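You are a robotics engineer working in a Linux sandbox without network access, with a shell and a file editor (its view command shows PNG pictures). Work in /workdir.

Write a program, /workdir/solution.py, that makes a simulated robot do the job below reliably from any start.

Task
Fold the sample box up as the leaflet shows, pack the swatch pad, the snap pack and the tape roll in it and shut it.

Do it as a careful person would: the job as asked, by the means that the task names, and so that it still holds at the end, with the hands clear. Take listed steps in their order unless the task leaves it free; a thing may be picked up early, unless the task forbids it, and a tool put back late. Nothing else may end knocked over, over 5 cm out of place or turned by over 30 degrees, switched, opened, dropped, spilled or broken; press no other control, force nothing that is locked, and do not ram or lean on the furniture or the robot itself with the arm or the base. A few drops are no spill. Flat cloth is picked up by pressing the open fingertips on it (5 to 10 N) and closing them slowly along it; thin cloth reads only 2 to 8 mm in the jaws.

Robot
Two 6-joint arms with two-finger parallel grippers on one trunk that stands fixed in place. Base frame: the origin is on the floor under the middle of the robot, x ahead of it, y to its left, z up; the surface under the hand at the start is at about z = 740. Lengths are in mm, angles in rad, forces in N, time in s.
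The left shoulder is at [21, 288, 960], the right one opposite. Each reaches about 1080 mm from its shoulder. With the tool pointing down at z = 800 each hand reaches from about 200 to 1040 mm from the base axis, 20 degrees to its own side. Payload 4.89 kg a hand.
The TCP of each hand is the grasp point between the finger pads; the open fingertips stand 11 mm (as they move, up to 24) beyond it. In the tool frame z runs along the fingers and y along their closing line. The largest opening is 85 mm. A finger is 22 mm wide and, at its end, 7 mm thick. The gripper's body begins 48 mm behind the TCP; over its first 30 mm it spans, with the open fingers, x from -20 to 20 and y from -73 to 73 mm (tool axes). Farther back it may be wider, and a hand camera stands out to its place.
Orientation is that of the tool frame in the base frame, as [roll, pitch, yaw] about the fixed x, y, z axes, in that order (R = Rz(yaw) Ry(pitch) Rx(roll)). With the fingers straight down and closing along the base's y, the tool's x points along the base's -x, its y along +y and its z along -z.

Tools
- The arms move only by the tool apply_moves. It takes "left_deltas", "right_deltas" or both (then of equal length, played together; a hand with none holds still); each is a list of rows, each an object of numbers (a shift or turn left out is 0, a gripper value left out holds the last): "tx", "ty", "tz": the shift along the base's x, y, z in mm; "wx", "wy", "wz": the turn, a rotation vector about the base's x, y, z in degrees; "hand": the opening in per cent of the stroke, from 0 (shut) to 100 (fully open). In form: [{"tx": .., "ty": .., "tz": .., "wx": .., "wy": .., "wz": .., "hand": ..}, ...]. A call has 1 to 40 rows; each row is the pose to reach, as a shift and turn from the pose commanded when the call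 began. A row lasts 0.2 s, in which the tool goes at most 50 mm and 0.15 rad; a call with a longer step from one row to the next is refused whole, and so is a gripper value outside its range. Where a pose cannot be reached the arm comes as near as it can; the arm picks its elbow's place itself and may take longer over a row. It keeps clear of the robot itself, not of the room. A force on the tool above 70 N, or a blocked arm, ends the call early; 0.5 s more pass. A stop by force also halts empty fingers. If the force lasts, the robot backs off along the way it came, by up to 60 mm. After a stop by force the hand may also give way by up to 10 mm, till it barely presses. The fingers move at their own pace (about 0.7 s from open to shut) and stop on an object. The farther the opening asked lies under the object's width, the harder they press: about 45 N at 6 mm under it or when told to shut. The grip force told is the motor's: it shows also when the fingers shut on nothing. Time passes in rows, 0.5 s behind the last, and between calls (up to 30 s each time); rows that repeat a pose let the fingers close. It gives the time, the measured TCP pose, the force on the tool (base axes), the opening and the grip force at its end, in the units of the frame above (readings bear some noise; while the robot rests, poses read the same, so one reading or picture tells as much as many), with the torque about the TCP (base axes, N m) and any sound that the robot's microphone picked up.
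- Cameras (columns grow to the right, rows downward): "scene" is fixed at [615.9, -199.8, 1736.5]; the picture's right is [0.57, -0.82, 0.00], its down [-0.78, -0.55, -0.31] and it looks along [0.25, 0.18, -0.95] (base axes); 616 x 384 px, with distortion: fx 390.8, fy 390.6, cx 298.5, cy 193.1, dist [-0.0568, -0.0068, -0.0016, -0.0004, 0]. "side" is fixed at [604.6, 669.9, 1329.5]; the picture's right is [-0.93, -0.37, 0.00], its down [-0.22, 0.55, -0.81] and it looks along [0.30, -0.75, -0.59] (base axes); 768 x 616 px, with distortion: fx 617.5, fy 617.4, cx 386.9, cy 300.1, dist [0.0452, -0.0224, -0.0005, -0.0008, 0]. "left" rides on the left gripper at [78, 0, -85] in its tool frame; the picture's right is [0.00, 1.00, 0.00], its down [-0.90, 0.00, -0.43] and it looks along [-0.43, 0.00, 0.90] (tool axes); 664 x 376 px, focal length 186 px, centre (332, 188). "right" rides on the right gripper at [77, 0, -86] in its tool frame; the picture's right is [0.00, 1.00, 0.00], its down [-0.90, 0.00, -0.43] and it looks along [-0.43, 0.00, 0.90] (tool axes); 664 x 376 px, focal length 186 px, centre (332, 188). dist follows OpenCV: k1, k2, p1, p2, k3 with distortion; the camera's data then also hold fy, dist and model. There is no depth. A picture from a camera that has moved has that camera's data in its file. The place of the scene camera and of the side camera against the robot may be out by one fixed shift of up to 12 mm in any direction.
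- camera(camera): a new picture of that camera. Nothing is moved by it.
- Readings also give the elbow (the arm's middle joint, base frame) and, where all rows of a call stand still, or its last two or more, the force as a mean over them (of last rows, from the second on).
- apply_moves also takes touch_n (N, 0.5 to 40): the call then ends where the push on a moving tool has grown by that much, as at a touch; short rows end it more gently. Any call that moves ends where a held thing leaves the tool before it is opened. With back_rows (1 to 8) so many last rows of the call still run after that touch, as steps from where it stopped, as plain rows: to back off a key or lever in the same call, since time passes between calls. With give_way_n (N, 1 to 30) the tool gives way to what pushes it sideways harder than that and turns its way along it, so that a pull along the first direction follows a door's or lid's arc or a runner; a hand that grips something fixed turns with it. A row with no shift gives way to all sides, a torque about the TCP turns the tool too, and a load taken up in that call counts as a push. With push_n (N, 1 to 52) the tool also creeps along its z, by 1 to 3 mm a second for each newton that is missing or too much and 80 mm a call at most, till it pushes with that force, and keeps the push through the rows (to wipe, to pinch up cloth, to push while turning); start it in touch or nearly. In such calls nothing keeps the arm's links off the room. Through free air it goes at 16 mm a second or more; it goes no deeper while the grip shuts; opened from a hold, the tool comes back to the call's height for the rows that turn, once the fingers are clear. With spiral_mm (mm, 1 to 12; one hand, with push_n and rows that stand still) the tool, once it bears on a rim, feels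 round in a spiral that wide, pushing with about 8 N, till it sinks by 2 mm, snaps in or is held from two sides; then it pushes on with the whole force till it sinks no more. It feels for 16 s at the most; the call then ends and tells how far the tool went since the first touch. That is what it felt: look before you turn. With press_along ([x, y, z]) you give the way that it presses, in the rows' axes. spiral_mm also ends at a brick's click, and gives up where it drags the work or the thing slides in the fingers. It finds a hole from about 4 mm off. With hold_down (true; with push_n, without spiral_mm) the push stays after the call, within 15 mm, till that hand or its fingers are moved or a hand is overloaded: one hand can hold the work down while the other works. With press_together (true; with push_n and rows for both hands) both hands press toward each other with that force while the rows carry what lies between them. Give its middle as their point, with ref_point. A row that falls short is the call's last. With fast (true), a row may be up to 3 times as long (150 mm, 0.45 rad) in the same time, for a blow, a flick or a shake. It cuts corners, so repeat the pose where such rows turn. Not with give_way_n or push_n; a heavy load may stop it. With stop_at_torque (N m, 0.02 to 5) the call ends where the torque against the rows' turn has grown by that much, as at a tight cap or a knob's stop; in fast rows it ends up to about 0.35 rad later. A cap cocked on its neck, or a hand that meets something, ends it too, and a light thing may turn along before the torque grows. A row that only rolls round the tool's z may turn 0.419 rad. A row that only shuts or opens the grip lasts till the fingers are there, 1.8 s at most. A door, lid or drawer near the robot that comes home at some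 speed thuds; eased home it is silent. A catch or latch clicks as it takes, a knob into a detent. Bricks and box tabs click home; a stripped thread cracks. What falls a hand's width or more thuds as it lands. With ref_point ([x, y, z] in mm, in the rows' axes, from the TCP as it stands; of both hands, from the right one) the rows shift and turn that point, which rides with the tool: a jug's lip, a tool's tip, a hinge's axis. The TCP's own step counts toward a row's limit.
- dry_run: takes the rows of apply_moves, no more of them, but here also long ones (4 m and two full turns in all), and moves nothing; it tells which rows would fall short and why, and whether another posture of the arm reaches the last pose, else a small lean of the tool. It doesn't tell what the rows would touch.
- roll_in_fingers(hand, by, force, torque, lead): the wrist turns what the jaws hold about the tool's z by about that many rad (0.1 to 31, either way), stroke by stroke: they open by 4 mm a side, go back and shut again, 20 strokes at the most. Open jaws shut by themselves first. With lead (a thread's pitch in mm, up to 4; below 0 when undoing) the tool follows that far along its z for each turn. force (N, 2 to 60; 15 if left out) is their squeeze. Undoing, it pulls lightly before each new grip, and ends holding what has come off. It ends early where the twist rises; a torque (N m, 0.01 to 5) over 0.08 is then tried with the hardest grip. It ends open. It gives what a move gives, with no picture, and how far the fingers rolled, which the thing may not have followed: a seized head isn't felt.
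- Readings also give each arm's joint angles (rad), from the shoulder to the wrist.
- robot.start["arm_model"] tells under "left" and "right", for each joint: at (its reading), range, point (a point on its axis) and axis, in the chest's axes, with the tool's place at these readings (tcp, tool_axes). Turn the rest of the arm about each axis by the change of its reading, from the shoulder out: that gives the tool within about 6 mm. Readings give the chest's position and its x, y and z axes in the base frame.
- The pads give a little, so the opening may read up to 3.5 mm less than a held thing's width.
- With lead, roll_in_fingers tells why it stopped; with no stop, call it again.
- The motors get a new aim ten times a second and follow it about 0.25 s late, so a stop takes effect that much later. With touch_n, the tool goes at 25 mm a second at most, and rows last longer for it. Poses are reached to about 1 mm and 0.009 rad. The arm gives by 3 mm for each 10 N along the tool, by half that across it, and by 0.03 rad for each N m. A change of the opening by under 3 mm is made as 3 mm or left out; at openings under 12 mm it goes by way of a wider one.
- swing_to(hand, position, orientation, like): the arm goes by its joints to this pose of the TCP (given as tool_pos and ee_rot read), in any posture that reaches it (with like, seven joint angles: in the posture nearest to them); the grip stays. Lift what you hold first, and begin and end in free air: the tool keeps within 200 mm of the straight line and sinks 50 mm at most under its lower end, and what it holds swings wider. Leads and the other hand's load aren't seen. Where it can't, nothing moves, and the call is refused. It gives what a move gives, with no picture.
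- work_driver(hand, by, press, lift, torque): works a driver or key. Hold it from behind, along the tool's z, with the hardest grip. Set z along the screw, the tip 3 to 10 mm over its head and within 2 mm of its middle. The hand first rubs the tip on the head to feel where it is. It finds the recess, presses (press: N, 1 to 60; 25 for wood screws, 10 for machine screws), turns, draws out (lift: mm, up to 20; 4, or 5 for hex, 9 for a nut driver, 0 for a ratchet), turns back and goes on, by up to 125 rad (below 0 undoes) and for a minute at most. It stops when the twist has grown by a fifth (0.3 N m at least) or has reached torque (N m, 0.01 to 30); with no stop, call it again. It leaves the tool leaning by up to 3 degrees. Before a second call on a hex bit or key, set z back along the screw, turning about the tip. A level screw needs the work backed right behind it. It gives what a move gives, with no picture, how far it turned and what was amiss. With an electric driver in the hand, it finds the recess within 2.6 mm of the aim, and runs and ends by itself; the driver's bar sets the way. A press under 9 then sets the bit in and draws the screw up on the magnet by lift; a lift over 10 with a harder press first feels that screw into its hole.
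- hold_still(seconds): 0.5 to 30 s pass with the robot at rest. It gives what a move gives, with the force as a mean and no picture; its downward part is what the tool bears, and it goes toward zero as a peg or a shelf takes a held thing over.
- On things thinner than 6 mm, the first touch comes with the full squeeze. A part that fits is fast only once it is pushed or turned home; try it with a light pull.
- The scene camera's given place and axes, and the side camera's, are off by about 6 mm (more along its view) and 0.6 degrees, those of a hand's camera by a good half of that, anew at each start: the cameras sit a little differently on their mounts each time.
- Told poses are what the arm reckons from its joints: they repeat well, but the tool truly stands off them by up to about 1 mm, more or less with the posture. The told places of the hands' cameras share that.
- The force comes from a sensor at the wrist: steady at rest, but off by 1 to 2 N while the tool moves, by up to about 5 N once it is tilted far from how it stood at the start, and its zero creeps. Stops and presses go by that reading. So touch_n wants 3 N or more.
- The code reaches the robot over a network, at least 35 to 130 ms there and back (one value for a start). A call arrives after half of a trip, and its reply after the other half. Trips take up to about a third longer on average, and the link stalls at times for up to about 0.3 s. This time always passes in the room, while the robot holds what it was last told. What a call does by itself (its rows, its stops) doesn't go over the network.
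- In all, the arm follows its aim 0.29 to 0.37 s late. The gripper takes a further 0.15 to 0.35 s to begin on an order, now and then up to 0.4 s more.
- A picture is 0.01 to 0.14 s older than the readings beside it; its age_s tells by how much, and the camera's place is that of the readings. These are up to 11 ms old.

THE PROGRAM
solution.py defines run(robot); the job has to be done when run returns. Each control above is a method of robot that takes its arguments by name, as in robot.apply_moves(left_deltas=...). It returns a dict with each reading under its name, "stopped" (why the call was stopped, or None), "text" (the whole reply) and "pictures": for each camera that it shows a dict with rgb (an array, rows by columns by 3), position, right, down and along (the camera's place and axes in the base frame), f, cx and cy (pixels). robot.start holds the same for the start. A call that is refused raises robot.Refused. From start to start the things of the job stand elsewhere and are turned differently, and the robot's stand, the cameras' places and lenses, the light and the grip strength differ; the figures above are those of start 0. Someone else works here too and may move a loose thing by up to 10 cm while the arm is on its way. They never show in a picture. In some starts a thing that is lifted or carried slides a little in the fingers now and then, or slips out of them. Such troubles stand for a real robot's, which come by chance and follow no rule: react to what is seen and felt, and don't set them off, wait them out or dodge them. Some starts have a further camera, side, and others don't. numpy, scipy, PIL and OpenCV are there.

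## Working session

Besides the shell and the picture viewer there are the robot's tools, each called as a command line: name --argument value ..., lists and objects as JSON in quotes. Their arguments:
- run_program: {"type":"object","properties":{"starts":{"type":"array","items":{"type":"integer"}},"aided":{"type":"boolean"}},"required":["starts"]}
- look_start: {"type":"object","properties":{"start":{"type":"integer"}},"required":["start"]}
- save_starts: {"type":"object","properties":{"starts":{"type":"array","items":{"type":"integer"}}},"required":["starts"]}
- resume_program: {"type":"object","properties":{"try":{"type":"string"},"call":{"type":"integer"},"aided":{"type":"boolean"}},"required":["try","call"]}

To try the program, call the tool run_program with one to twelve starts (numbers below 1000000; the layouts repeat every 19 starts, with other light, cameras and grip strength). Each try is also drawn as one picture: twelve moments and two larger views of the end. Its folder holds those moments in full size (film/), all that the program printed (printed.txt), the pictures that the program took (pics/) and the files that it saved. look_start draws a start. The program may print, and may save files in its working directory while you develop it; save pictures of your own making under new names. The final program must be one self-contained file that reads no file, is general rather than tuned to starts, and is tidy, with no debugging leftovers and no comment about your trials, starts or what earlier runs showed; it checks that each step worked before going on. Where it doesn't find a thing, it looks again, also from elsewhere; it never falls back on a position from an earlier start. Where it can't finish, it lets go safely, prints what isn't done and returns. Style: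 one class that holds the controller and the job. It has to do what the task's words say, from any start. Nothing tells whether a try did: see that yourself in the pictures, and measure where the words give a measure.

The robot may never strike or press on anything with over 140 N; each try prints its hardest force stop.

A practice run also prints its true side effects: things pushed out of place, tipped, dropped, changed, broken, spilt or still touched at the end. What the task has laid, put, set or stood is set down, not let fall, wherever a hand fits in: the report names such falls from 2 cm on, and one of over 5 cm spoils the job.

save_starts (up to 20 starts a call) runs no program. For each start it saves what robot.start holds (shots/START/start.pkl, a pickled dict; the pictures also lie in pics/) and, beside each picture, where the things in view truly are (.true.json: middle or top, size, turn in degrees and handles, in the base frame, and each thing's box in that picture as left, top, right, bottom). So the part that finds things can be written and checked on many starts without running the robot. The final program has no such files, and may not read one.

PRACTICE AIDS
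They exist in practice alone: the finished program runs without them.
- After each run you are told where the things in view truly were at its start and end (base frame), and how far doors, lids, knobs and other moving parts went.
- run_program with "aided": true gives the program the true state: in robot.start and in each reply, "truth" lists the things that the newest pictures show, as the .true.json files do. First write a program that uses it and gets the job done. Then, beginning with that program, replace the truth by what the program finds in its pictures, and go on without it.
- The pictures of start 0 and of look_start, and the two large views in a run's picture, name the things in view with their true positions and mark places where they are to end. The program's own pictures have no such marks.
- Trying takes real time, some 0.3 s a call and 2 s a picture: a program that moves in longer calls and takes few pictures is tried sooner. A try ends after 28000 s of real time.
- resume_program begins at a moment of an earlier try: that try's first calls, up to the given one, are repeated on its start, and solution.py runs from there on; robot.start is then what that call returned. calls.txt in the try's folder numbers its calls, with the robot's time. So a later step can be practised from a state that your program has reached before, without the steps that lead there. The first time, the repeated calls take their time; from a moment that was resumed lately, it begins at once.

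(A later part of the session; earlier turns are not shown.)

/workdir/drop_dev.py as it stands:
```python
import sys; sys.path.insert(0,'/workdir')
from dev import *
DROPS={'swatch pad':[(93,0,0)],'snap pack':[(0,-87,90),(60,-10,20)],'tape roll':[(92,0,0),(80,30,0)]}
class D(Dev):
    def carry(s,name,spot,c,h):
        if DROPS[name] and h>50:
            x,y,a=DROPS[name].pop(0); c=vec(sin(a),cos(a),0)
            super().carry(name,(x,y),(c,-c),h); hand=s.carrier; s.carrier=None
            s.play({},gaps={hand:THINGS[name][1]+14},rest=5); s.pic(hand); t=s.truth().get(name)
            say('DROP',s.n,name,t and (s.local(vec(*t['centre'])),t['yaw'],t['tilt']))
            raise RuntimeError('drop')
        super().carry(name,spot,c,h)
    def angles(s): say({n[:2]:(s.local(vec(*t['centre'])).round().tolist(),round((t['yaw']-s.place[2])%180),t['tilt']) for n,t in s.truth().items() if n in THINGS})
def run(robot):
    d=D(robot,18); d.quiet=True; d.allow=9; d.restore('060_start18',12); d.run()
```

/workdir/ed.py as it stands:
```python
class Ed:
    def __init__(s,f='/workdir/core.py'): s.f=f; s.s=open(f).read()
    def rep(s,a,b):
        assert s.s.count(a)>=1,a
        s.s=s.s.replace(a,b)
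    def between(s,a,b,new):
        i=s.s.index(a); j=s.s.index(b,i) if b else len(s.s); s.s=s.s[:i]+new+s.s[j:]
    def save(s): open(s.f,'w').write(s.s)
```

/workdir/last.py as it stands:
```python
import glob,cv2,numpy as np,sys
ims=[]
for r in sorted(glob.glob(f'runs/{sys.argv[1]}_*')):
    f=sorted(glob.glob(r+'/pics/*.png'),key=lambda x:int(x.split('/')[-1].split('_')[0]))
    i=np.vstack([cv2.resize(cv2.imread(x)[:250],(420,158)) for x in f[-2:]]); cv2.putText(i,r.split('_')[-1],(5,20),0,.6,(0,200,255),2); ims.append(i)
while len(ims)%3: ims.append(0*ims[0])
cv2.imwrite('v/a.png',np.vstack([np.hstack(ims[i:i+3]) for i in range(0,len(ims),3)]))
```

View /workdir/v/a.png

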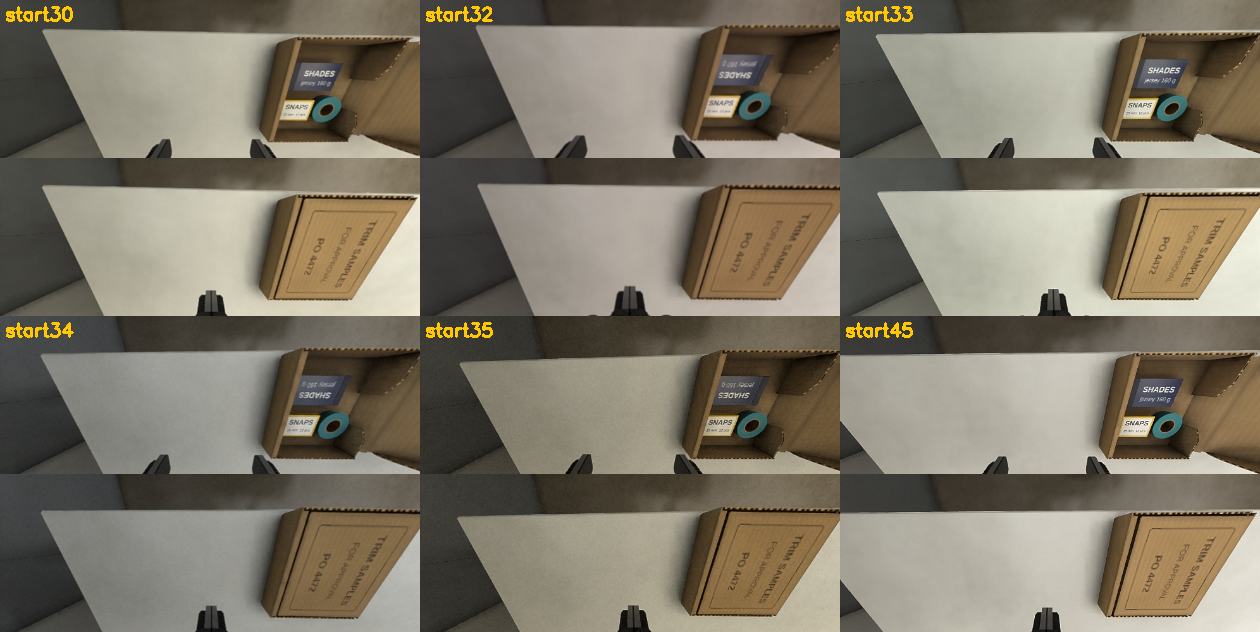

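run_program --starts '[100014,234573,380009,570031,760057,907771]'

```text
start 100014: the program ran to its end; ended at 1150 s after 537 calls; force stops 0; side effects: none; picture: runs/068_start100014/film.png
truly, at the start (base frame, mm): sample box middle [800.0, -86.0, 741.0], turned 42.0 degrees; swatch pad middle [861.0, 303.0, 749.0], turned 164.0 degrees; sample box inside top [799.0, -85.0, 743.0], turned 42.0 degrees; snap pack middle [975.0, -317.0, 749.0], turned -129.0 degrees; tape roll middle [938.0, -415.0, 750.0], turned -12.0 degrees; sample box lid flap middle [594.0, 141.0, 741.0], turned to 0.0 degrees (shut 90.0, open 0.0); sample box lid middle [659.0, 69.0, 741.0], turned to -0.0 degrees (shut 90.0, open 0.0); sample box left lid wing middle [582.0, 3.0, 741.0], turned to 0.0 degrees (shut 90.0, open 0.0); sample box right lid wing middle [733.0, 140.0, 741.0], turned to 0.0 degrees (shut 90.0, open 0.0); sample box back wall middle [728.0, -7.0, 741.0], turned to -0.0 degrees (shut 90.0, open 0.0); sample box left back ear middle [645.0, -82.0, 741.0], turned to 0.0 degrees (shut 90.0, open 0.0); sample box right back ear middle [811.0, 68.0, 741.0], turned to 0.0 degrees (shut 90.0, open 0.0); sample box left front ear middle [789.0, -241.0, 741.0], turned to -0.0 degrees (shut 90.0, open 0.0); sample box left side middle [717.0, -161.0, 741.0], turned to 0.0 degrees (shut 90.0, open 0.0)
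truly, at the end (base frame, mm): sample box middle [706.0, -80.0, 741.0], turned 4.0 degrees; swatch pad middle [674.0, -94.0, 752.0], turned 93.0 degrees; sample box inside top [706.0, -78.0, 743.0], turned 4.0 degrees; snap pack middle [739.0, -103.0, 752.0], turned -86.0 degrees; tape roll middle [735.0, -39.0, 753.0], turned -98.0 degrees; sample box wall top middle [711.0, -158.0, 793.0], turned to 90.2 degrees (shut 90.0, open 0.0); sample box front wall middle [711.0, -161.0, 767.0], turned to 89.4 degrees (shut 90.0, open 0.0); sample box right front ear middle [768.0, -155.0, 767.0], turned to 89.6 degrees (shut 90.0, open 0.0); sample box inner wall middle [710.0, -154.0, 767.0], turned to 89.0 degrees (shut 90.0, open 0.0); sample box lid flap middle [710.0, -150.0, 771.0], turned to 87.1 degrees (shut 90.0, open 0.0); sample box left front ear middle [653.0, -162.0, 767.0], turned to 89.6 degrees (shut 90.0, open 0.0); sample box lid middle [705.0, -73.0, 792.0], turned to 92.5 degrees (shut 90.0, open 0.0); sample box right lid wing middle [787.0, -71.0, 773.0], turned to 90.3 degrees (shut 90.0, open 0.0); sample box right side middle [793.0, -74.0, 767.0], turned to 89.3 degrees (shut 90.0, open 0.0); sample box left lid wing middle [624.0, -81.0, 773.0], turned to 89.4 degrees (shut 90.0, open 0.0); sample box left side middle [619.0, -85.0, 767.0], turned to 89.3 degrees (shut 90.0, open 0.0)
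truly, parts that move: sample box lid flap turns from 90 (shut) to 0 (open) degrees: 0 at the start, 0 to 104.3 on the way, 87.1 at the end; sample box lid turns from 90 (shut) to 0 (open) degrees: -0 at the start, -0.8 to 92.5 on the way, 92.5 at the end; sample box left lid wing turns from 90 (shut) to 0 (open) degrees: 0 at the start, 0 to 152.4 on the way, 89.4 at the end; sample box right lid wing turns from 90 (shut) to 0 (open) degrees: 0 at the start, 0 to 152.5 on the way, 90.3 at the end; sample box back wall turns from 90 (shut) to 0 (open) degrees: -0 at the start, -0.1 to 90.7 on the way, 87.5 at the end; sample box left back ear turns from 90 (shut) to 0 (open) degrees: 0 at the start, -7.7 to 160.9 on the way, 89.4 at the end; sample box right back ear turns from 90 (shut) to 0 (open) degrees: 0 at the start, -7.5 to 158.6 on the way, 89.4 at the end; sample box left front ear turns from 90 (shut) to 0 (open) degrees: -0 at the start, -7.7 to 142.4 on the way, 89.6 at the end
The box is folded, packed and shut.

start 234573: the program ran to its end; ended at 1169 s after 565 calls; force stops 0; side effects: none; picture: runs/068_start234573/film.png
truly, at the start (base frame, mm): sample box middle [738.0, -57.0, 741.0], turned 1.0 degrees; swatch pad middle [846.0, 361.0, 749.0], turned 60.0 degrees; sample box inside top [738.0, -55.0, 743.0], turned 1.0 degrees; snap pack middle [933.0, -283.0, 749.0], turned -60.0 degrees; tape roll middle [806.0, -370.0, 750.0], turned 26.0 degrees; sample box inner wall middle [740.0, -222.0, 741.0], turned to -0.0 degrees (shut 90.0, open 0.0); sample box left front ear middle [627.0, -166.0, 741.0], turned to -0.0 degrees (shut 90.0, open 0.0); sample box wall top middle [740.0, -193.0, 741.0], turned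 to -0.0 degrees (shut 90.0, open 0.0); sample box lid flap middle [734.0, 250.0, 741.0], turned to 0.0 degrees (shut 90.0, open 0.0); sample box front wall middle [739.0, -164.0, 741.0], turned to -0.0 degrees (shut 90.0, open 0.0); sample box lid middle [735.0, 152.0, 741.0], turned to 0.0 degrees (shut 90.0, open 0.0); sample box left lid wing middle [633.0, 154.0, 741.0], turned to 0.0 degrees (shut 90.0, open 0.0); sample box right lid wing middle [836.0, 157.0, 741.0], turned to 0.0 degrees (shut 90.0, open 0.0); sample box left side middle [626.0, -59.0, 741.0], turned to 0.0 degrees (shut 90.0, open 0.0); sample box back wall middle [736.0, 50.0, 741.0], turned to -0.0 degrees (shut 90.0, open 0.0); sample box right front ear middle [851.0, -163.0, 741.0], turned to -0.0 degrees (shut 90.0, open 0.0)
truly, at the end (base frame, mm): sample box middle [643.0, -78.0, 741.0], turned 1.0 degrees; swatch pad middle [610.0, -90.0, 752.0], turned 91.0 degrees; sample box inside top [643.0, -76.0, 743.0], turned 1.0 degrees; snap pack middle [675.0, -103.0, 752.0], turned -90.0 degrees; tape roll middle [672.0, -39.0, 753.0], turned -64.0 degrees; sample box wall top middle [644.0, -157.0, 793.0], turned to 90.3 degrees (shut 90.0, open 0.0); sample box front wall middle [644.0, -160.0, 767.0], turned to 89.4 degrees (shut 90.0, open 0.0); sample box right front ear middle [701.0, -156.0, 767.0], turned to 89.6 degrees (shut 90.0, open 0.0); sample box inner wall middle [644.0, -153.0, 767.0], turned to 88.9 degrees (shut 90.0, open 0.0); sample box lid flap middle [644.0, -148.0, 771.0], turned to 86.9 degrees (shut 90.0, open 0.0); sample box left front ear middle [586.0, -157.0, 767.0], turned to 89.6 degrees (shut 90.0, open 0.0); sample box lid middle [643.0, -71.0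, 792.0], turned to 92.8 degrees (shut 90.0, open 0.0); sample box right lid wing middle [724.0, -73.0, 772.0], turned to 91.0 degrees (shut 90.0, open 0.0); sample box right side middle [730.0, -77.0, 767.0], turned to 89.3 degrees (shut 90.0, open 0.0); sample box left lid wing middle [561.0, -75.0, 772.0], turned to 89.2 degrees (shut 90.0, open 0.0); sample box left side middle [556.0, -79.0, 767.0], turned to 89.3 degrees (shut 90.0, open 0.0)
truly, parts that move: sample box inner wall turns from 90 (shut) to 0 (open) degrees: -0 at the start, -0 to 108 on the way, 88.9 at the end; sample box left front ear turns from 90 (shut) to 0 (open) degrees: -0 at the start, -8 to 143.7 on the way, 89.6 at the end; sample box wall top turns from 90 (shut) to 0 (open) degrees: -0 at the start, -0 to 110.4 on the way, 90.3 at the end; sample box lid flap turns from 90 (shut) to 0 (open) degrees: 0 at the start, 0 to 106.1 on the way, 86.9 at the end; sample box front wall turns from 90 (shut) to 0 (open) degrees: -0 at the start, -0 to 90.8 on the way, 89.4 at the end; sample box lid turns from 90 (shut) to 0 (open) degrees: 0 at the start, -0.8 to 92.8 on the way, 92.8 at the end; sample box left lid wing turns from 90 (shut) to 0 (open) degrees: 0 at the start, 0 to 151.7 on the way, 89.2 at the end; sample box right lid wing turns from 90 (shut) to 0 (open) degrees: 0 at the start, 0 to 153.6 on the way, 91 at the end
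The box is folded, packed and shut.

start 380009: the program ran to its end; ended at 1064 s after 510 calls; force stops 0; side effects: none; picture: runs/068_start380009/film.png
truly, at the start (base frame, mm): sample box middle [814.0, -17.0, 741.0], turned 155.0 degrees; swatch pad middle [862.0, 277.0, 749.0], turned -110.0 degrees; sample box inside top [813.0, -18.0, 743.0], turned 155.0 degrees; snap pack middle [707.0, -554.0, 749.0], turned -120.0 degrees; tape roll middle [768.0, -432.0, 750.0], turned -3.0 degrees; sample box lid flap middle [687.0, -296.0, 741.0], turned to 0.0 degrees (shut 90.0, open 0.0); sample box right side middle [712.0, 30.0, 741.0], turned to 0.0 degrees (shut 90.0, open 0.0); sample box right front ear middle [757.0, 128.0, 741.0], turned to -0.0 degrees (shut 90.0, open 0.0); sample box right lid wing middle [633.0, -168.0, 741.0], turned to 0.0 degrees (shut 90.0, open 0.0); sample box right back ear middle [668.0, -67.0, 741.0], turned to 0.0 degrees (shut 90.0, open 0.0); sample box lid middle [727.0, -207.0, 741.0], turned to 0.0 degrees (shut 90.0, open 0.0); sample box front wall middle [859.0, 81.0, 741.0], turned to -0.0 degrees (shut 90.0, open 0.0); sample box wall top middle [871.0, 107.0, 741.0], turned to -0.0 degrees (shut 90.0, open 0.0); sample box inner wall middle [882.0, 133.0, 741.0], turned to -0.0 degrees (shut 90.0, open 0.0); sample box back wall middle [769.0, -114.0, 741.0], turned to -0.0 degrees (shut 90.0, open 0.0); sample box left lid wing middle [818.0, -252.0, 741.0], turned to 0.0 degrees (shut 90.0, open 0.0)
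truly, at the end (base frame, mm): sample box middle [673.0, 74.0, 741.0], turned 176.0 degrees; swatch pad middle [642.0, 89.0, 752.0], turned -93.0 degrees; sample box inside top [673.0, 73.0, 743.0], turned 176.0 degrees; snap pack middle [707.0, 98.0, 752.0], turned -94.0 degrees; tape roll middle [702.0, 33.0, 753.0], turned 84.0 degrees; sample box wall top middle [678.0, 153.0, 793.0], turned to 89.9 degrees (shut 90.0, open 0.0); sample box front wall middle [678.0, 156.0, 767.0], turned to 89.4 degrees (shut 90.0, open 0.0); sample box left front ear middle [735.0, 149.0, 767.0], turned to 89.6 degrees (shut 90.0, open 0.0); sample box inner wall middle [677.0, 149.0, 767.0], turned to 89.3 degrees (shut 90.0, open 0.0); sample box lid flap middle [677.0, 144.0, 772.0], turned to 87.3 degrees (shut 90.0, open 0.0); sample box right front ear middle [620.0, 156.0, 767.0], turned to 89.6 degrees (shut 90.0, open 0.0); sample box lid middle [672.0, 67.0, 793.0], turned to 92.4 degrees (shut 90.0, open 0.0); sample box left lid wing middle [754.0, 65.0, 773.0], turned to 90.8 degrees (shut 90.0, open 0.0); sample box left side middle [759.0, 69.0, 767.0], turned to 89.2 degrees (shut 90.0, open 0.0); sample box right lid wing middle [591.0, 75.0, 773.0], turned to 89.7 degrees (shut 90.0, open 0.0); sample box right side middle [586.0, 80.0, 767.0], turned to 89.2 degrees (shut 90.0, open 0.0)
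truly, parts that move: sample box lid flap turns from 90 (shut) to 0 (open) degrees: 0 at the start, 0 to 106.4 on the way, 87.3 at the end; sample box right side turns from 90 (shut) to 0 (open) degrees: 0 at the start, 0 to 138.5 on the way, 89.2 at the end; sample box right front ear turns from 90 (shut) to 0 (open) degrees: -0 at the start, -8.2 to 143.5 on the way, 89.6 at the end; sample box right lid wing turns from 90 (shut) to 0 (open) degrees: 0 at the start, 0 to 151.9 on the way, 89.7 at the end; sample box right back ear turns from 90 (shut) to 0 (open) degrees: 0 at the start, -8.2 to 160.8 on the way, 89.4 at the end; sample box lid turns from 90 (shut) to 0 (open) degrees: 0 at the start, -1 to 92.4 on the way, 92.4 at the end; sample box front wall turns from 90 (shut) to 0 (open) degrees: -0 at the start, -0 to 90.8 on the way, 89.4 at the end; sample box wall top turns from 90 (shut) to 0 (open) degrees: -0 at the start, -0 to 108.6 on the way, 89.9 at the end
The box is folded, packed and shut.

start 570031: the program ran to its end; ended at 1112 s after 519 calls; force stops 0; side effects: none; picture: runs/068_start570031/film.png
truly, at the start (base frame, mm): sample box middle [716.0, 27.0, 741.0], turned -152.0 degrees; swatch pad middle [936.0, 82.0, 749.0], turned -85.0 degrees; sample box inside top [716.0, 25.0, 743.0], turned -152.0 degrees; snap pack middle [594.0, -458.0, 749.0], turned -66.0 degrees; tape roll middle [792.0, -394.0, 750.0], turned -17.0 degrees; sample box right front ear middle [566.0, 70.0, 741.0], turned to -0.0 degrees (shut 90.0, open 0.0); sample box wall top middle [652.0, 147.0, 741.0], turned to -0.0 degrees (shut 90.0, open 0.0); sample box inner wall middle [639.0, 173.0, 741.0], turned to 0.0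 degrees (shut 90.0, open 0.0); sample box front wall middle [666.0, 122.0, 741.0], turned to -0.0 degrees (shut 90.0, open 0.0); sample box right side middle [616.0, -25.0, 741.0], turned to 0.0 degrees (shut 90.0, open 0.0); sample box right lid wing middle [724.0, -209.0, 741.0], turned to 0.0 degrees (shut 90.0, open 0.0); sample box right back ear middle [666.0, -120.0, 741.0], turned to 0.0 degrees (shut 90.0, open 0.0); sample box left front ear middle [765.0, 174.0, 741.0], turned to -0.0 degrees (shut 90.0, open 0.0); sample box lid flap middle [858.0, -245.0, 741.0], turned to 0.0 degrees (shut 90.0, open 0.0); sample box left side middle [815.0, 79.0, 741.0], turned to 0.0 degrees (shut 90.0, open 0.0); sample box lid middle [813.0, -159.0, 741.0], turned to 0.0 degrees (shut 90.0, open 0.0)
truly, at the end (base frame, mm): sample box middle [674.0, 77.0, 741.0], turned 177.0 degrees; swatch pad middle [641.0, 91.0, 752.0], turned -92.0 degrees; sample box inside top [674.0, 76.0, 743.0], turned 177.0 degrees; snap pack middle [706.0, 102.0, 752.0], turned -92.0 degrees; tape roll middle [704.0, 38.0, 753.0], turned 71.0 degrees; sample box wall top middle [678.0, 156.0, 793.0], turned to 90.2 degrees (shut 90.0, open 0.0); sample box front wall middle [678.0, 159.0, 767.0], turned to 89.4 degrees (shut 90.0, open 0.0); sample box left front ear middle [735.0, 153.0, 767.0], turned to 89.6 degrees (shut 90.0, open 0.0); sample box inner wall middle [678.0, 152.0, 767.0], turned to 89.0 degrees (shut 90.0, open 0.0); sample box lid flap middle [677.0, 147.0, 771.0], turned to 87.1 degrees (shut 90.0, open 0.0); sample box right front ear middle [620.0, 158.0, 767.0], turned to 89.6 degrees (shut 90.0, open 0.0); sample box lid middle [674.0, 70.0, 792.0], turned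 to 92.5 degrees (shut 90.0, open 0.0); sample box left lid wing middle [756.0, 70.0, 773.0], turned to 90.1 degrees (shut 90.0, open 0.0); sample box left side middle [761.0, 73.0, 767.0], turned to 89.3 degrees (shut 90.0, open 0.0); sample box right lid wing middle [592.0, 77.0, 773.0], turned to 89.4 degrees (shut 90.0, open 0.0); sample box right side middle [588.0, 81.0, 767.0], turned to 89.3 degrees (shut 90.0, open 0.0)
truly, parts that move: sample box right front ear turns from 90 (shut) to 0 (open) degrees: -0 at the start, -6.3 to 144.5 on the way, 89.6 at the end; sample box wall top turns from 90 (shut) to 0 (open) degrees: -0 at the start, -0 to 106.5 on the way, 90.2 at the end; sample box inner wall turns from 90 (shut) to 0 (open) degrees: 0 at the start, 0 to 108.2 on the way, 89 at the end; sample box front wall turns from 90 (shut) to 0 (open) degrees: -0 at the start, -0 to 90.9 on the way, 89.4 at the end; sample box right side turns from 90 (shut) to 0 (open) degrees: 0 at the start, 0 to 137.6 on the way, 89.3 at the end; sample box right lid wing turns from 90 (shut) to 0 (open) degrees: 0 at the start, 0 to 150.9 on the way, 89.4 at the end; sample box right back ear turns from 90 (shut) to 0 (open) degrees: 0 at the start, -6.3 to 159.1 on the way, 89.4 at the end; sample box left front ear turns from 90 (shut) to 0 (open) degrees: -0 at the start, -6.1 to 142.5 on the way, 89.6 at the end
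The box is folded, packed and shut.

start 760057: the program ran to its end; ended at 1125 s after 549 calls; force stops 0; side effects: none; picture: runs/068_start760057/film.png
truly, at the start (base frame, mm): sample box middle [781.0, -58.0, 741.0], turned 18.0 degrees; swatch pad middle [1035.0, 188.0, 749.0], turned -120.0 degrees; sample box inside top [780.0, -56.0, 743.0], turned 18.0 degrees; snap pack middle [742.0, -346.0, 749.0], turned -94.0 degrees; tape roll middle [896.0, -335.0, 750.0], turned -147.0 degrees; sample box lid flap middle [686.0, 234.0, 741.0], turned to 0.0 degrees (shut 90.0, open 0.0); sample box left lid wing middle [619.0, 113.0, 741.0], turned to 0.0 degrees (shut 90.0, open 0.0); sample box lid middle [716.0, 142.0, 741.0], turned to 0.0 degrees (shut 90.0, open 0.0); sample box right lid wing middle [812.0, 176.0, 741.0], turned to 0.0 degrees (shut 90.0, open 0.0); sample box left back ear middle [641.0, 10.0, 741.0], turned to 0.0 degrees (shut 90.0, open 0.0); sample box back wall middle [748.0, 44.0, 741.0], turned to -0.0 degrees (shut 90.0, open 0.0); sample box left front ear middle [707.0, -194.0, 741.0], turned to -0.0 degrees (shut 90.0, open 0.0); sample box right back ear middle [854.0, 78.0, 741.0], turned to 0.0 degrees (shut 90.0, open 0.0); sample box left side middle [674.0, -92.0, 741.0], turned to 0.0 degrees (shut 90.0, open 0.0); sample box inner wall middle [831.0, -214.0, 741.0], turned to -0.0 degrees (shut 90.0, open 0.0); sample box wall top middle [823.0, -187.0, 741.0], turned to -0.0 degrees (shut 90.0, open 0.0)
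truly, at the end (base frame, mm): sample box middle [695.0, -69.0, 741.0], turned -6.0 degrees; swatch pad middle [661.0, -78.0, 752.0], turned -97.0 degrees; sample box inside top [695.0, -68.0, 743.0], turned -6.0 degrees; snap pack middle [724.0, -98.0, 752.0], turned -96.0 degrees; tape roll middle [730.0, -34.0, 753.0], turned -62.0 degrees; sample box wall top middle [687.0, -148.0, 793.0], turned to 89.8 degrees (shut 90.0, open 0.0); sample box front wall middle [686.0, -151.0, 767.0], turned to 89.4 degrees (shut 90.0, open 0.0); sample box right front ear middle [744.0, -153.0, 767.0], turned to 89.6 degrees (shut 90.0, open 0.0); sample box inner wall middle [687.0, -144.0, 767.0], turned to 89.4 degrees (shut 90.0, open 0.0); sample box lid flap middle [688.0, -139.0, 770.0], turned to 86.9 degrees (shut 90.0, open 0.0); sample box left front ear middle [630.0, -142.0, 767.0], turned to 89.6 degrees (shut 90.0, open 0.0); sample box lid middle [696.0, -62.0, 792.0], turned to 92.8 degrees (shut 90.0, open 0.0); sample box right lid wing middle [777.0, -74.0, 772.0], turned to 88.7 degrees (shut 90.0, open 0.0); sample box right side middle [781.0, -78.0, 767.0], turned to 89.3 degrees (shut 90.0, open 0.0); sample box left lid wing middle [613.0, -57.0, 772.0], turned to 89.4 degrees (shut 90.0, open 0.0); sample box left side middle [608.0, -60.0, 767.0], turned to 89.3 degrees (shut 90.0, open 0.0)
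truly, parts that move: sample box lid flap turns from 90 (shut) to 0 (open) degrees: 0 at the start, 0 to 105.5 on the way, 86.9 at the end; sample box left lid wing turns from 90 (shut) to 0 (open) degrees: 0 at the start, 0 to 153.2 on the way, 89.4 at the end; sample box lid turns from 90 (shut) to 0 (open) degrees: 0 at the start, -1.3 to 92.8 on the way, 92.8 at the end; sample box right lid wing turns from 90 (shut) to 0 (open) degrees: 0 at the start, 0 to 149.7 on the way, 88.7 at the end; sample box left back ear turns from 90 (shut) to 0 (open) degrees: 0 at the start, -7.3 to 160.6 on the way, 89.5 at the end; sample box back wall turns from 90 (shut) to 0 (open) degrees: -0 at the start, -0.2 to 90.7 on the way, 87.5 at the end; sample box left front ear turns from 90 (shut) to 0 (open) degrees: -0 at the start, -7.4 to 140.8 on the way, 89.6 at the end; sample box right back ear turns from 90 (shut) to 0 (open) degrees: 0 at the start, -8 to 158.8 on the way, 89.5 at the end
Could not pack the swatch pad: it slipped out of the hand.
The box is folded, packed and shut.

start 907771: the program ran to its end; ended at 1116 s after 540 calls; force stops 0; side effects: none; picture: runs/068_start907771/film.png
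truly, at the start (base frame, mm): sample box middle [813.0, -160.0, 741.0], turned 43.0 degrees; swatch pad middle [897.0, 142.0, 749.0], turned 29.0 degrees; sample box inside top [812.0, -159.0, 743.0], turned 43.0 degrees; snap pack middle [875.0, -561.0, 749.0], turned -17.0 degrees; tape roll middle [877.0, -400.0, 750.0], turned 39.0 degrees; sample box lid flap middle [602.0, 63.0, 741.0], turned to 0.0 degrees (shut 90.0, open 0.0); sample box left back ear middle [659.0, -160.0, 741.0], turned to 0.0 degrees (shut 90.0, open 0.0); sample box lid middle [669.0, -8.0, 741.0], turned to -0.0 degrees (shut 90.0, open 0.0); sample box left side middle [732.0, -237.0, 741.0], turned to 0.0 degrees (shut 90.0, open 0.0); sample box left lid wing middle [593.0, -76.0, 741.0], turned to 0.0 degrees (shut 90.0, open 0.0); sample box right lid wing middle [741.0, 64.0, 741.0], turned to 0.0 degrees (shut 90.0, open 0.0); sample box left front ear middle [806.0, -315.0, 741.0], turned to -0.0 degrees (shut 90.0, open 0.0); sample box back wall middle [739.0, -82.0, 741.0], turned to -0.0 degrees (shut 90.0, open 0.0); sample box right back ear middle [821.0, -5.0, 741.0], turned to 0.0 degrees (shut 90.0, open 0.0)
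truly, at the end (base frame, mm): sample box middle [726.0, -78.0, 741.0], turned 2.0 degrees; swatch pad middle [694.0, -90.0, 752.0], turned 92.0 degrees; sample box inside top [726.0, -76.0, 743.0], turned 2.0 degrees; snap pack middle [759.0, -102.0, 752.0], turned -88.0 degrees; tape roll middle [755.0, -38.0, 753.0], turned 116.0 degrees; sample box wall top middle [728.0, -156.0, 793.0], turned to 90.0 degrees (shut 90.0, open 0.0); sample box front wall middle [729.0, -159.0, 767.0], turned to 89.4 degrees (shut 90.0, open 0.0); sample box right front ear middle [786.0, -154.0, 767.0], turned to 89.6 degrees (shut 90.0, open 0.0); sample box inner wall middle [728.0, -152.0, 767.0], turned to 89.2 degrees (shut 90.0, open 0.0); sample box lid flap middle [728.0, -148.0, 771.0], turned to 87.1 degrees (shut 90.0, open 0.0); sample box left front ear middle [671.0, -158.0, 767.0], turned to 89.6 degrees (shut 90.0, open 0.0); sample box lid middle [726.0, -71.0, 792.0], turned to 92.5 degrees (shut 90.0, open 0.0); sample box right lid wing middle [808.0, -71.0, 773.0], turned to 90.2 degrees (shut 90.0, open 0.0); sample box right side middle [813.0, -75.0, 767.0], turned to 89.3 degrees (shut 90.0, open 0.0); sample box left lid wing middle [644.0, -76.0, 773.0], turned to 89.5 degrees (shut 90.0, open 0.0); sample box left side middle [639.0, -80.0, 767.0], turned to 89.3 degrees (shut 90.0, open 0.0)
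truly, parts that move: sample box lid flap turns from 90 (shut) to 0 (open) degrees: 0 at the start, 0 to 106.6 on the way, 87.1 at the end; sample box left back ear turns from 90 (shut) to 0 (open) degrees: 0 at the start, -7.3 to 159.6 on the way, 89.4 at the end; sample box lid turns from 90 (shut) to 0 (open) degrees: -0 at the start, -0.8 to 92.5 on the way, 92.5 at the end; sample box left side turns from 90 (shut) to 0 (open) degrees: 0 at the start, 0 to 138.1 on the way, 89.3 at the end; sample box left lid wing turns from 90 (shut) to 0 (open) degrees: 0 at the start, 0 to 153 on the way, 89.5 at the end; sample box right lid wing turns from 90 (shut) to 0 (open) degrees: 0 at the start, 0 to 152.4 on the way, 90.2 at the end; sample box left front ear turns from 90 (shut) to 0 (open) degrees: -0 at the start, -7.3 to 140.9 on the way, 89.6 at the end; sample box back wall turns from 90 (shut) to 0 (open) degrees: -0 at the start, -0.1 to 90.7 on the way, 87.5 at the end
The box is folded, packed and shut.
```

```bash
cd /workdir && python3 last.py 068
```

```text
(no output)
```

View /workdir/v/a.png

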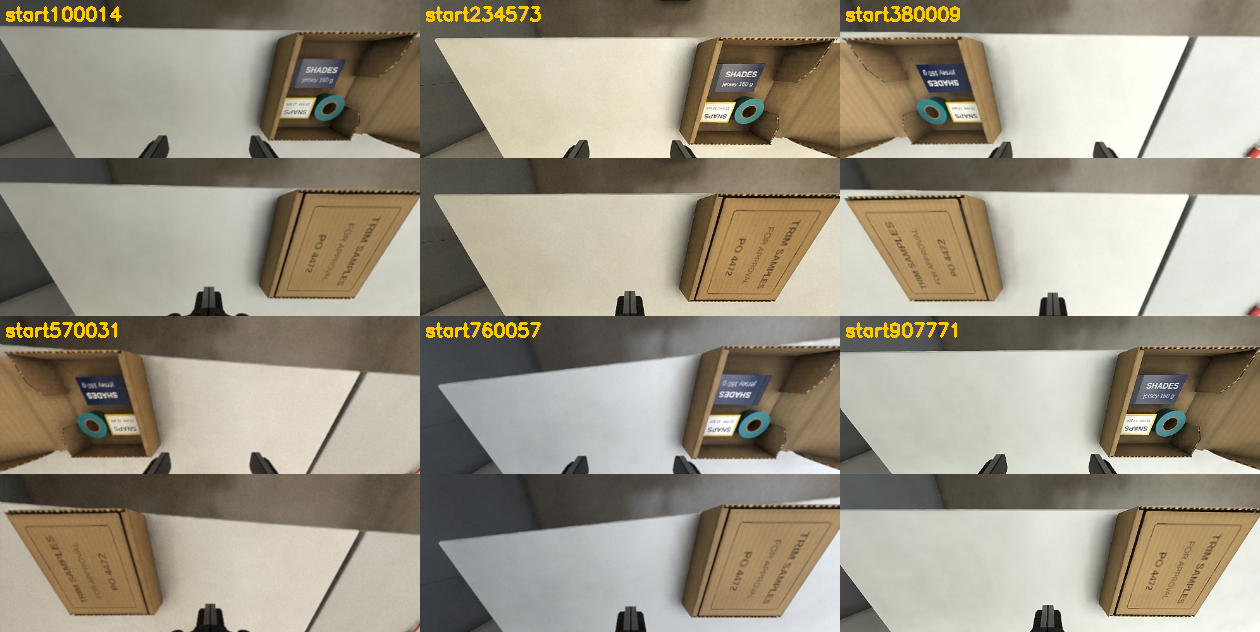

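```bash
cd /workdir; python3 - <<'E'
from ed import Ed
e=Ed('drop_dev.py')
e.between("DROPS=","class D","DROPS={'swatch pad':[],'snap pack':[(60,-10,20)],'tape roll':[(92,0,0)]}\n")
e.save()
E
cp drop_dev.py solution.py
```

```text
(no output)
```

resume_program --try "060_start18" --call 430 --aided true

```text
start 18: the program ran to its end; ended at 1292 s after 176 calls; force stops 0; side effects: none; picture: runs/069_start18/film.png
truly, at the start (base frame, mm): sample box middle [738.0, -57.0, 741.0], turned 1.0 degrees; swatch pad middle [846.0, 361.0, 749.0], turned 60.0 degrees; sample box inside top [738.0, -56.0, 743.0], turned 1.0 degrees; snap pack middle [933.0, -284.0, 749.0], turned -60.0 degrees; tape roll middle [806.0, -370.0, 750.0], turned 26.0 degrees; sample box left lid wing middle [633.0, 154.0, 741.0], turned to 0.0 degrees (shut 90.0, open 0.0); sample box lid flap middle [734.0, 249.0, 741.0], turned to 0.0 degrees (shut 90.0, open 0.0); sample box lid middle [735.0, 152.0, 741.0], turned to 0.0 degrees (shut 90.0, open 0.0); sample box left front ear middle [627.0, -166.0, 741.0], turned to -0.0 degrees (shut 90.0, open 0.0); sample box left back ear middle [624.0, 48.0, 741.0], turned to 0.0 degrees (shut 90.0, open 0.0); sample box inner wall middle [740.0, -222.0, 741.0], turned to -0.0 degrees (shut 90.0, open 0.0); sample box wall top middle [739.0, -193.0, 741.0], turned to -0.0 degrees (shut 90.0, open 0.0); sample box front wall middle [739.0, -165.0, 741.0], turned to -0.0 degrees (shut 90.0, open 0.0); sample box right lid wing middle [837.0, 157.0, 741.0], turned to 0.0 degrees (shut 90.0, open 0.0); sample box back wall middle [736.0, 50.0, 741.0], turned to -0.0 degrees (shut 90.0, open 0.0); sample box left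 side middle [626.0, -59.0, 741.0], turned to 0.0 degrees (shut 90.0, open 0.0)
truly, at the end (base frame, mm): sample box middle [643.0, -78.0, 741.0], turned 1.0 degrees; swatch pad middle [610.0, -90.0, 752.0], turned 91.0 degrees; sample box inside top [643.0, -76.0, 743.0], turned 1.0 degrees; snap pack middle [675.0, -104.0, 752.0], turned -89.0 degrees; tape roll middle [673.0, -39.0, 753.0], turned -105.0 degrees; sample box wall top middle [644.0, -156.0, 793.0], turned to 90.3 degrees (shut 90.0, open 0.0); sample box front wall middle [645.0, -159.0, 767.0], turned to 89.4 degrees (shut 90.0, open 0.0); sample box right front ear middle [702.0, -155.0, 767.0], turned to 89.6 degrees (shut 90.0, open 0.0); sample box inner wall middle [644.0, -152.0, 767.0], turned to 88.9 degrees (shut 90.0, open 0.0); sample box lid flap middle [644.0, -148.0, 771.0], turned to 87.1 degrees (shut 90.0, open 0.0); sample box left front ear middle [587.0, -157.0, 767.0], turned to 89.6 degrees (shut 90.0, open 0.0); sample box lid middle [643.0, -70.0, 792.0], turned to 92.5 degrees (shut 90.0, open 0.0); sample box right lid wing middle [725.0, -72.0, 773.0], turned to 91.2 degrees (shut 90.0, open 0.0); sample box right side middle [730.0, -76.0, 767.0], turned to 89.3 degrees (shut 90.0, open 0.0); sample box left lid wing middle [561.0, -75.0, 773.0], turned to 89.6 degrees (shut 90.0, open 0.0); sample box left side middle [556.0, -79.0, 767.0], turned to 89.3 degrees (shut 90.0, open 0.0)
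truly, parts that move: sample box left lid wing turns from 90 (shut) to 0 (open) degrees: 0 at the start, 0 to 153.4 on the way, 89.6 at the end; sample box lid flap turns from 90 (shut) to 0 (open) degrees: 0 at the start, 0 to 105.1 on the way, 87.1 at the end; sample box lid turns from 90 (shut) to 0 (open) degrees: 0 at the start, -0.8 to 92.5 on the way, 92.5 at the end; sample box left front ear turns from 90 (shut) to 0 (open) degrees: -0 at the start, -7 to 143.4 on the way, 89.6 at the end; sample box left back ear turns from 90 (shut) to 0 (open) degrees: 0 at the start, -7 to 161.8 on the way, 89.4 at the end; sample box inner wall turns from 90 (shut) to 0 (open) degrees: -0 at the start, -0 to 108.3 on the way, 88.9 at the end; sample box wall top turns from 90 (shut) to 0 (open) degrees: -0 at the start, -0 to 108.4 on the way, 90.3 at the end; sample box front wall turns from 90 (shut) to 0 (open) degrees: -0 at the start, -0 to 90.8 on the way, 89.4 at the end
Could not pack the snap pack: drop.
Could not pack the tape roll: drop.
The box is folded, packed and shut.
```

```bash
cd /workdir && cp core.py solution.py && cmp solution.py runs/068_start907771/solution.py && echo restored; ./L 1 | cut -c1-200
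```

```text
restored
=== 069_start18
(looks swatch pad v1-3) #12@454  DROP 498 snap pack (array([59.8, -1.5, 12. ]), -93.0, 0)
!! step 13 from 485 at 498 RuntimeError('drop') [('pack', 1036), ('carry', 11)]
{'sw': ([-31.0, -11.0, 12.0], 90, 0), 'sn': ([60.0, -1.0, 12.0], 86, 0), 'ta': ([158.0, -296.0, 10.0], 25, 0)}
(slide snap pack 527) #13@506  DROP 563 tape roll (array([147.9, -25.1,  10. ]), -167.0, 180)
!! step 14 from 550 at 563 RuntimeError('drop') [('pack', 1036), ('carry', 11)]
{'sw': ([-32.0, -12.0, 12.0], 89, 0), 'sn': ([33.0, -26.0, 12.0], 90, 0), 'ta': ([148.0, -25.0, 10.0], 12, 180)}
#14@571  #15@594 Rbe89,Lbe89,BW88,Flap87,Lid92~89 end 630 1291.4
{'sw': ([-33.0, -12.0, 12.0], 90, 0), 'sn': ([31.0, -27.0, 12.0], 90, 0), 'ta': ([31.0, 38.0, 13.0], 74, 180)}
```

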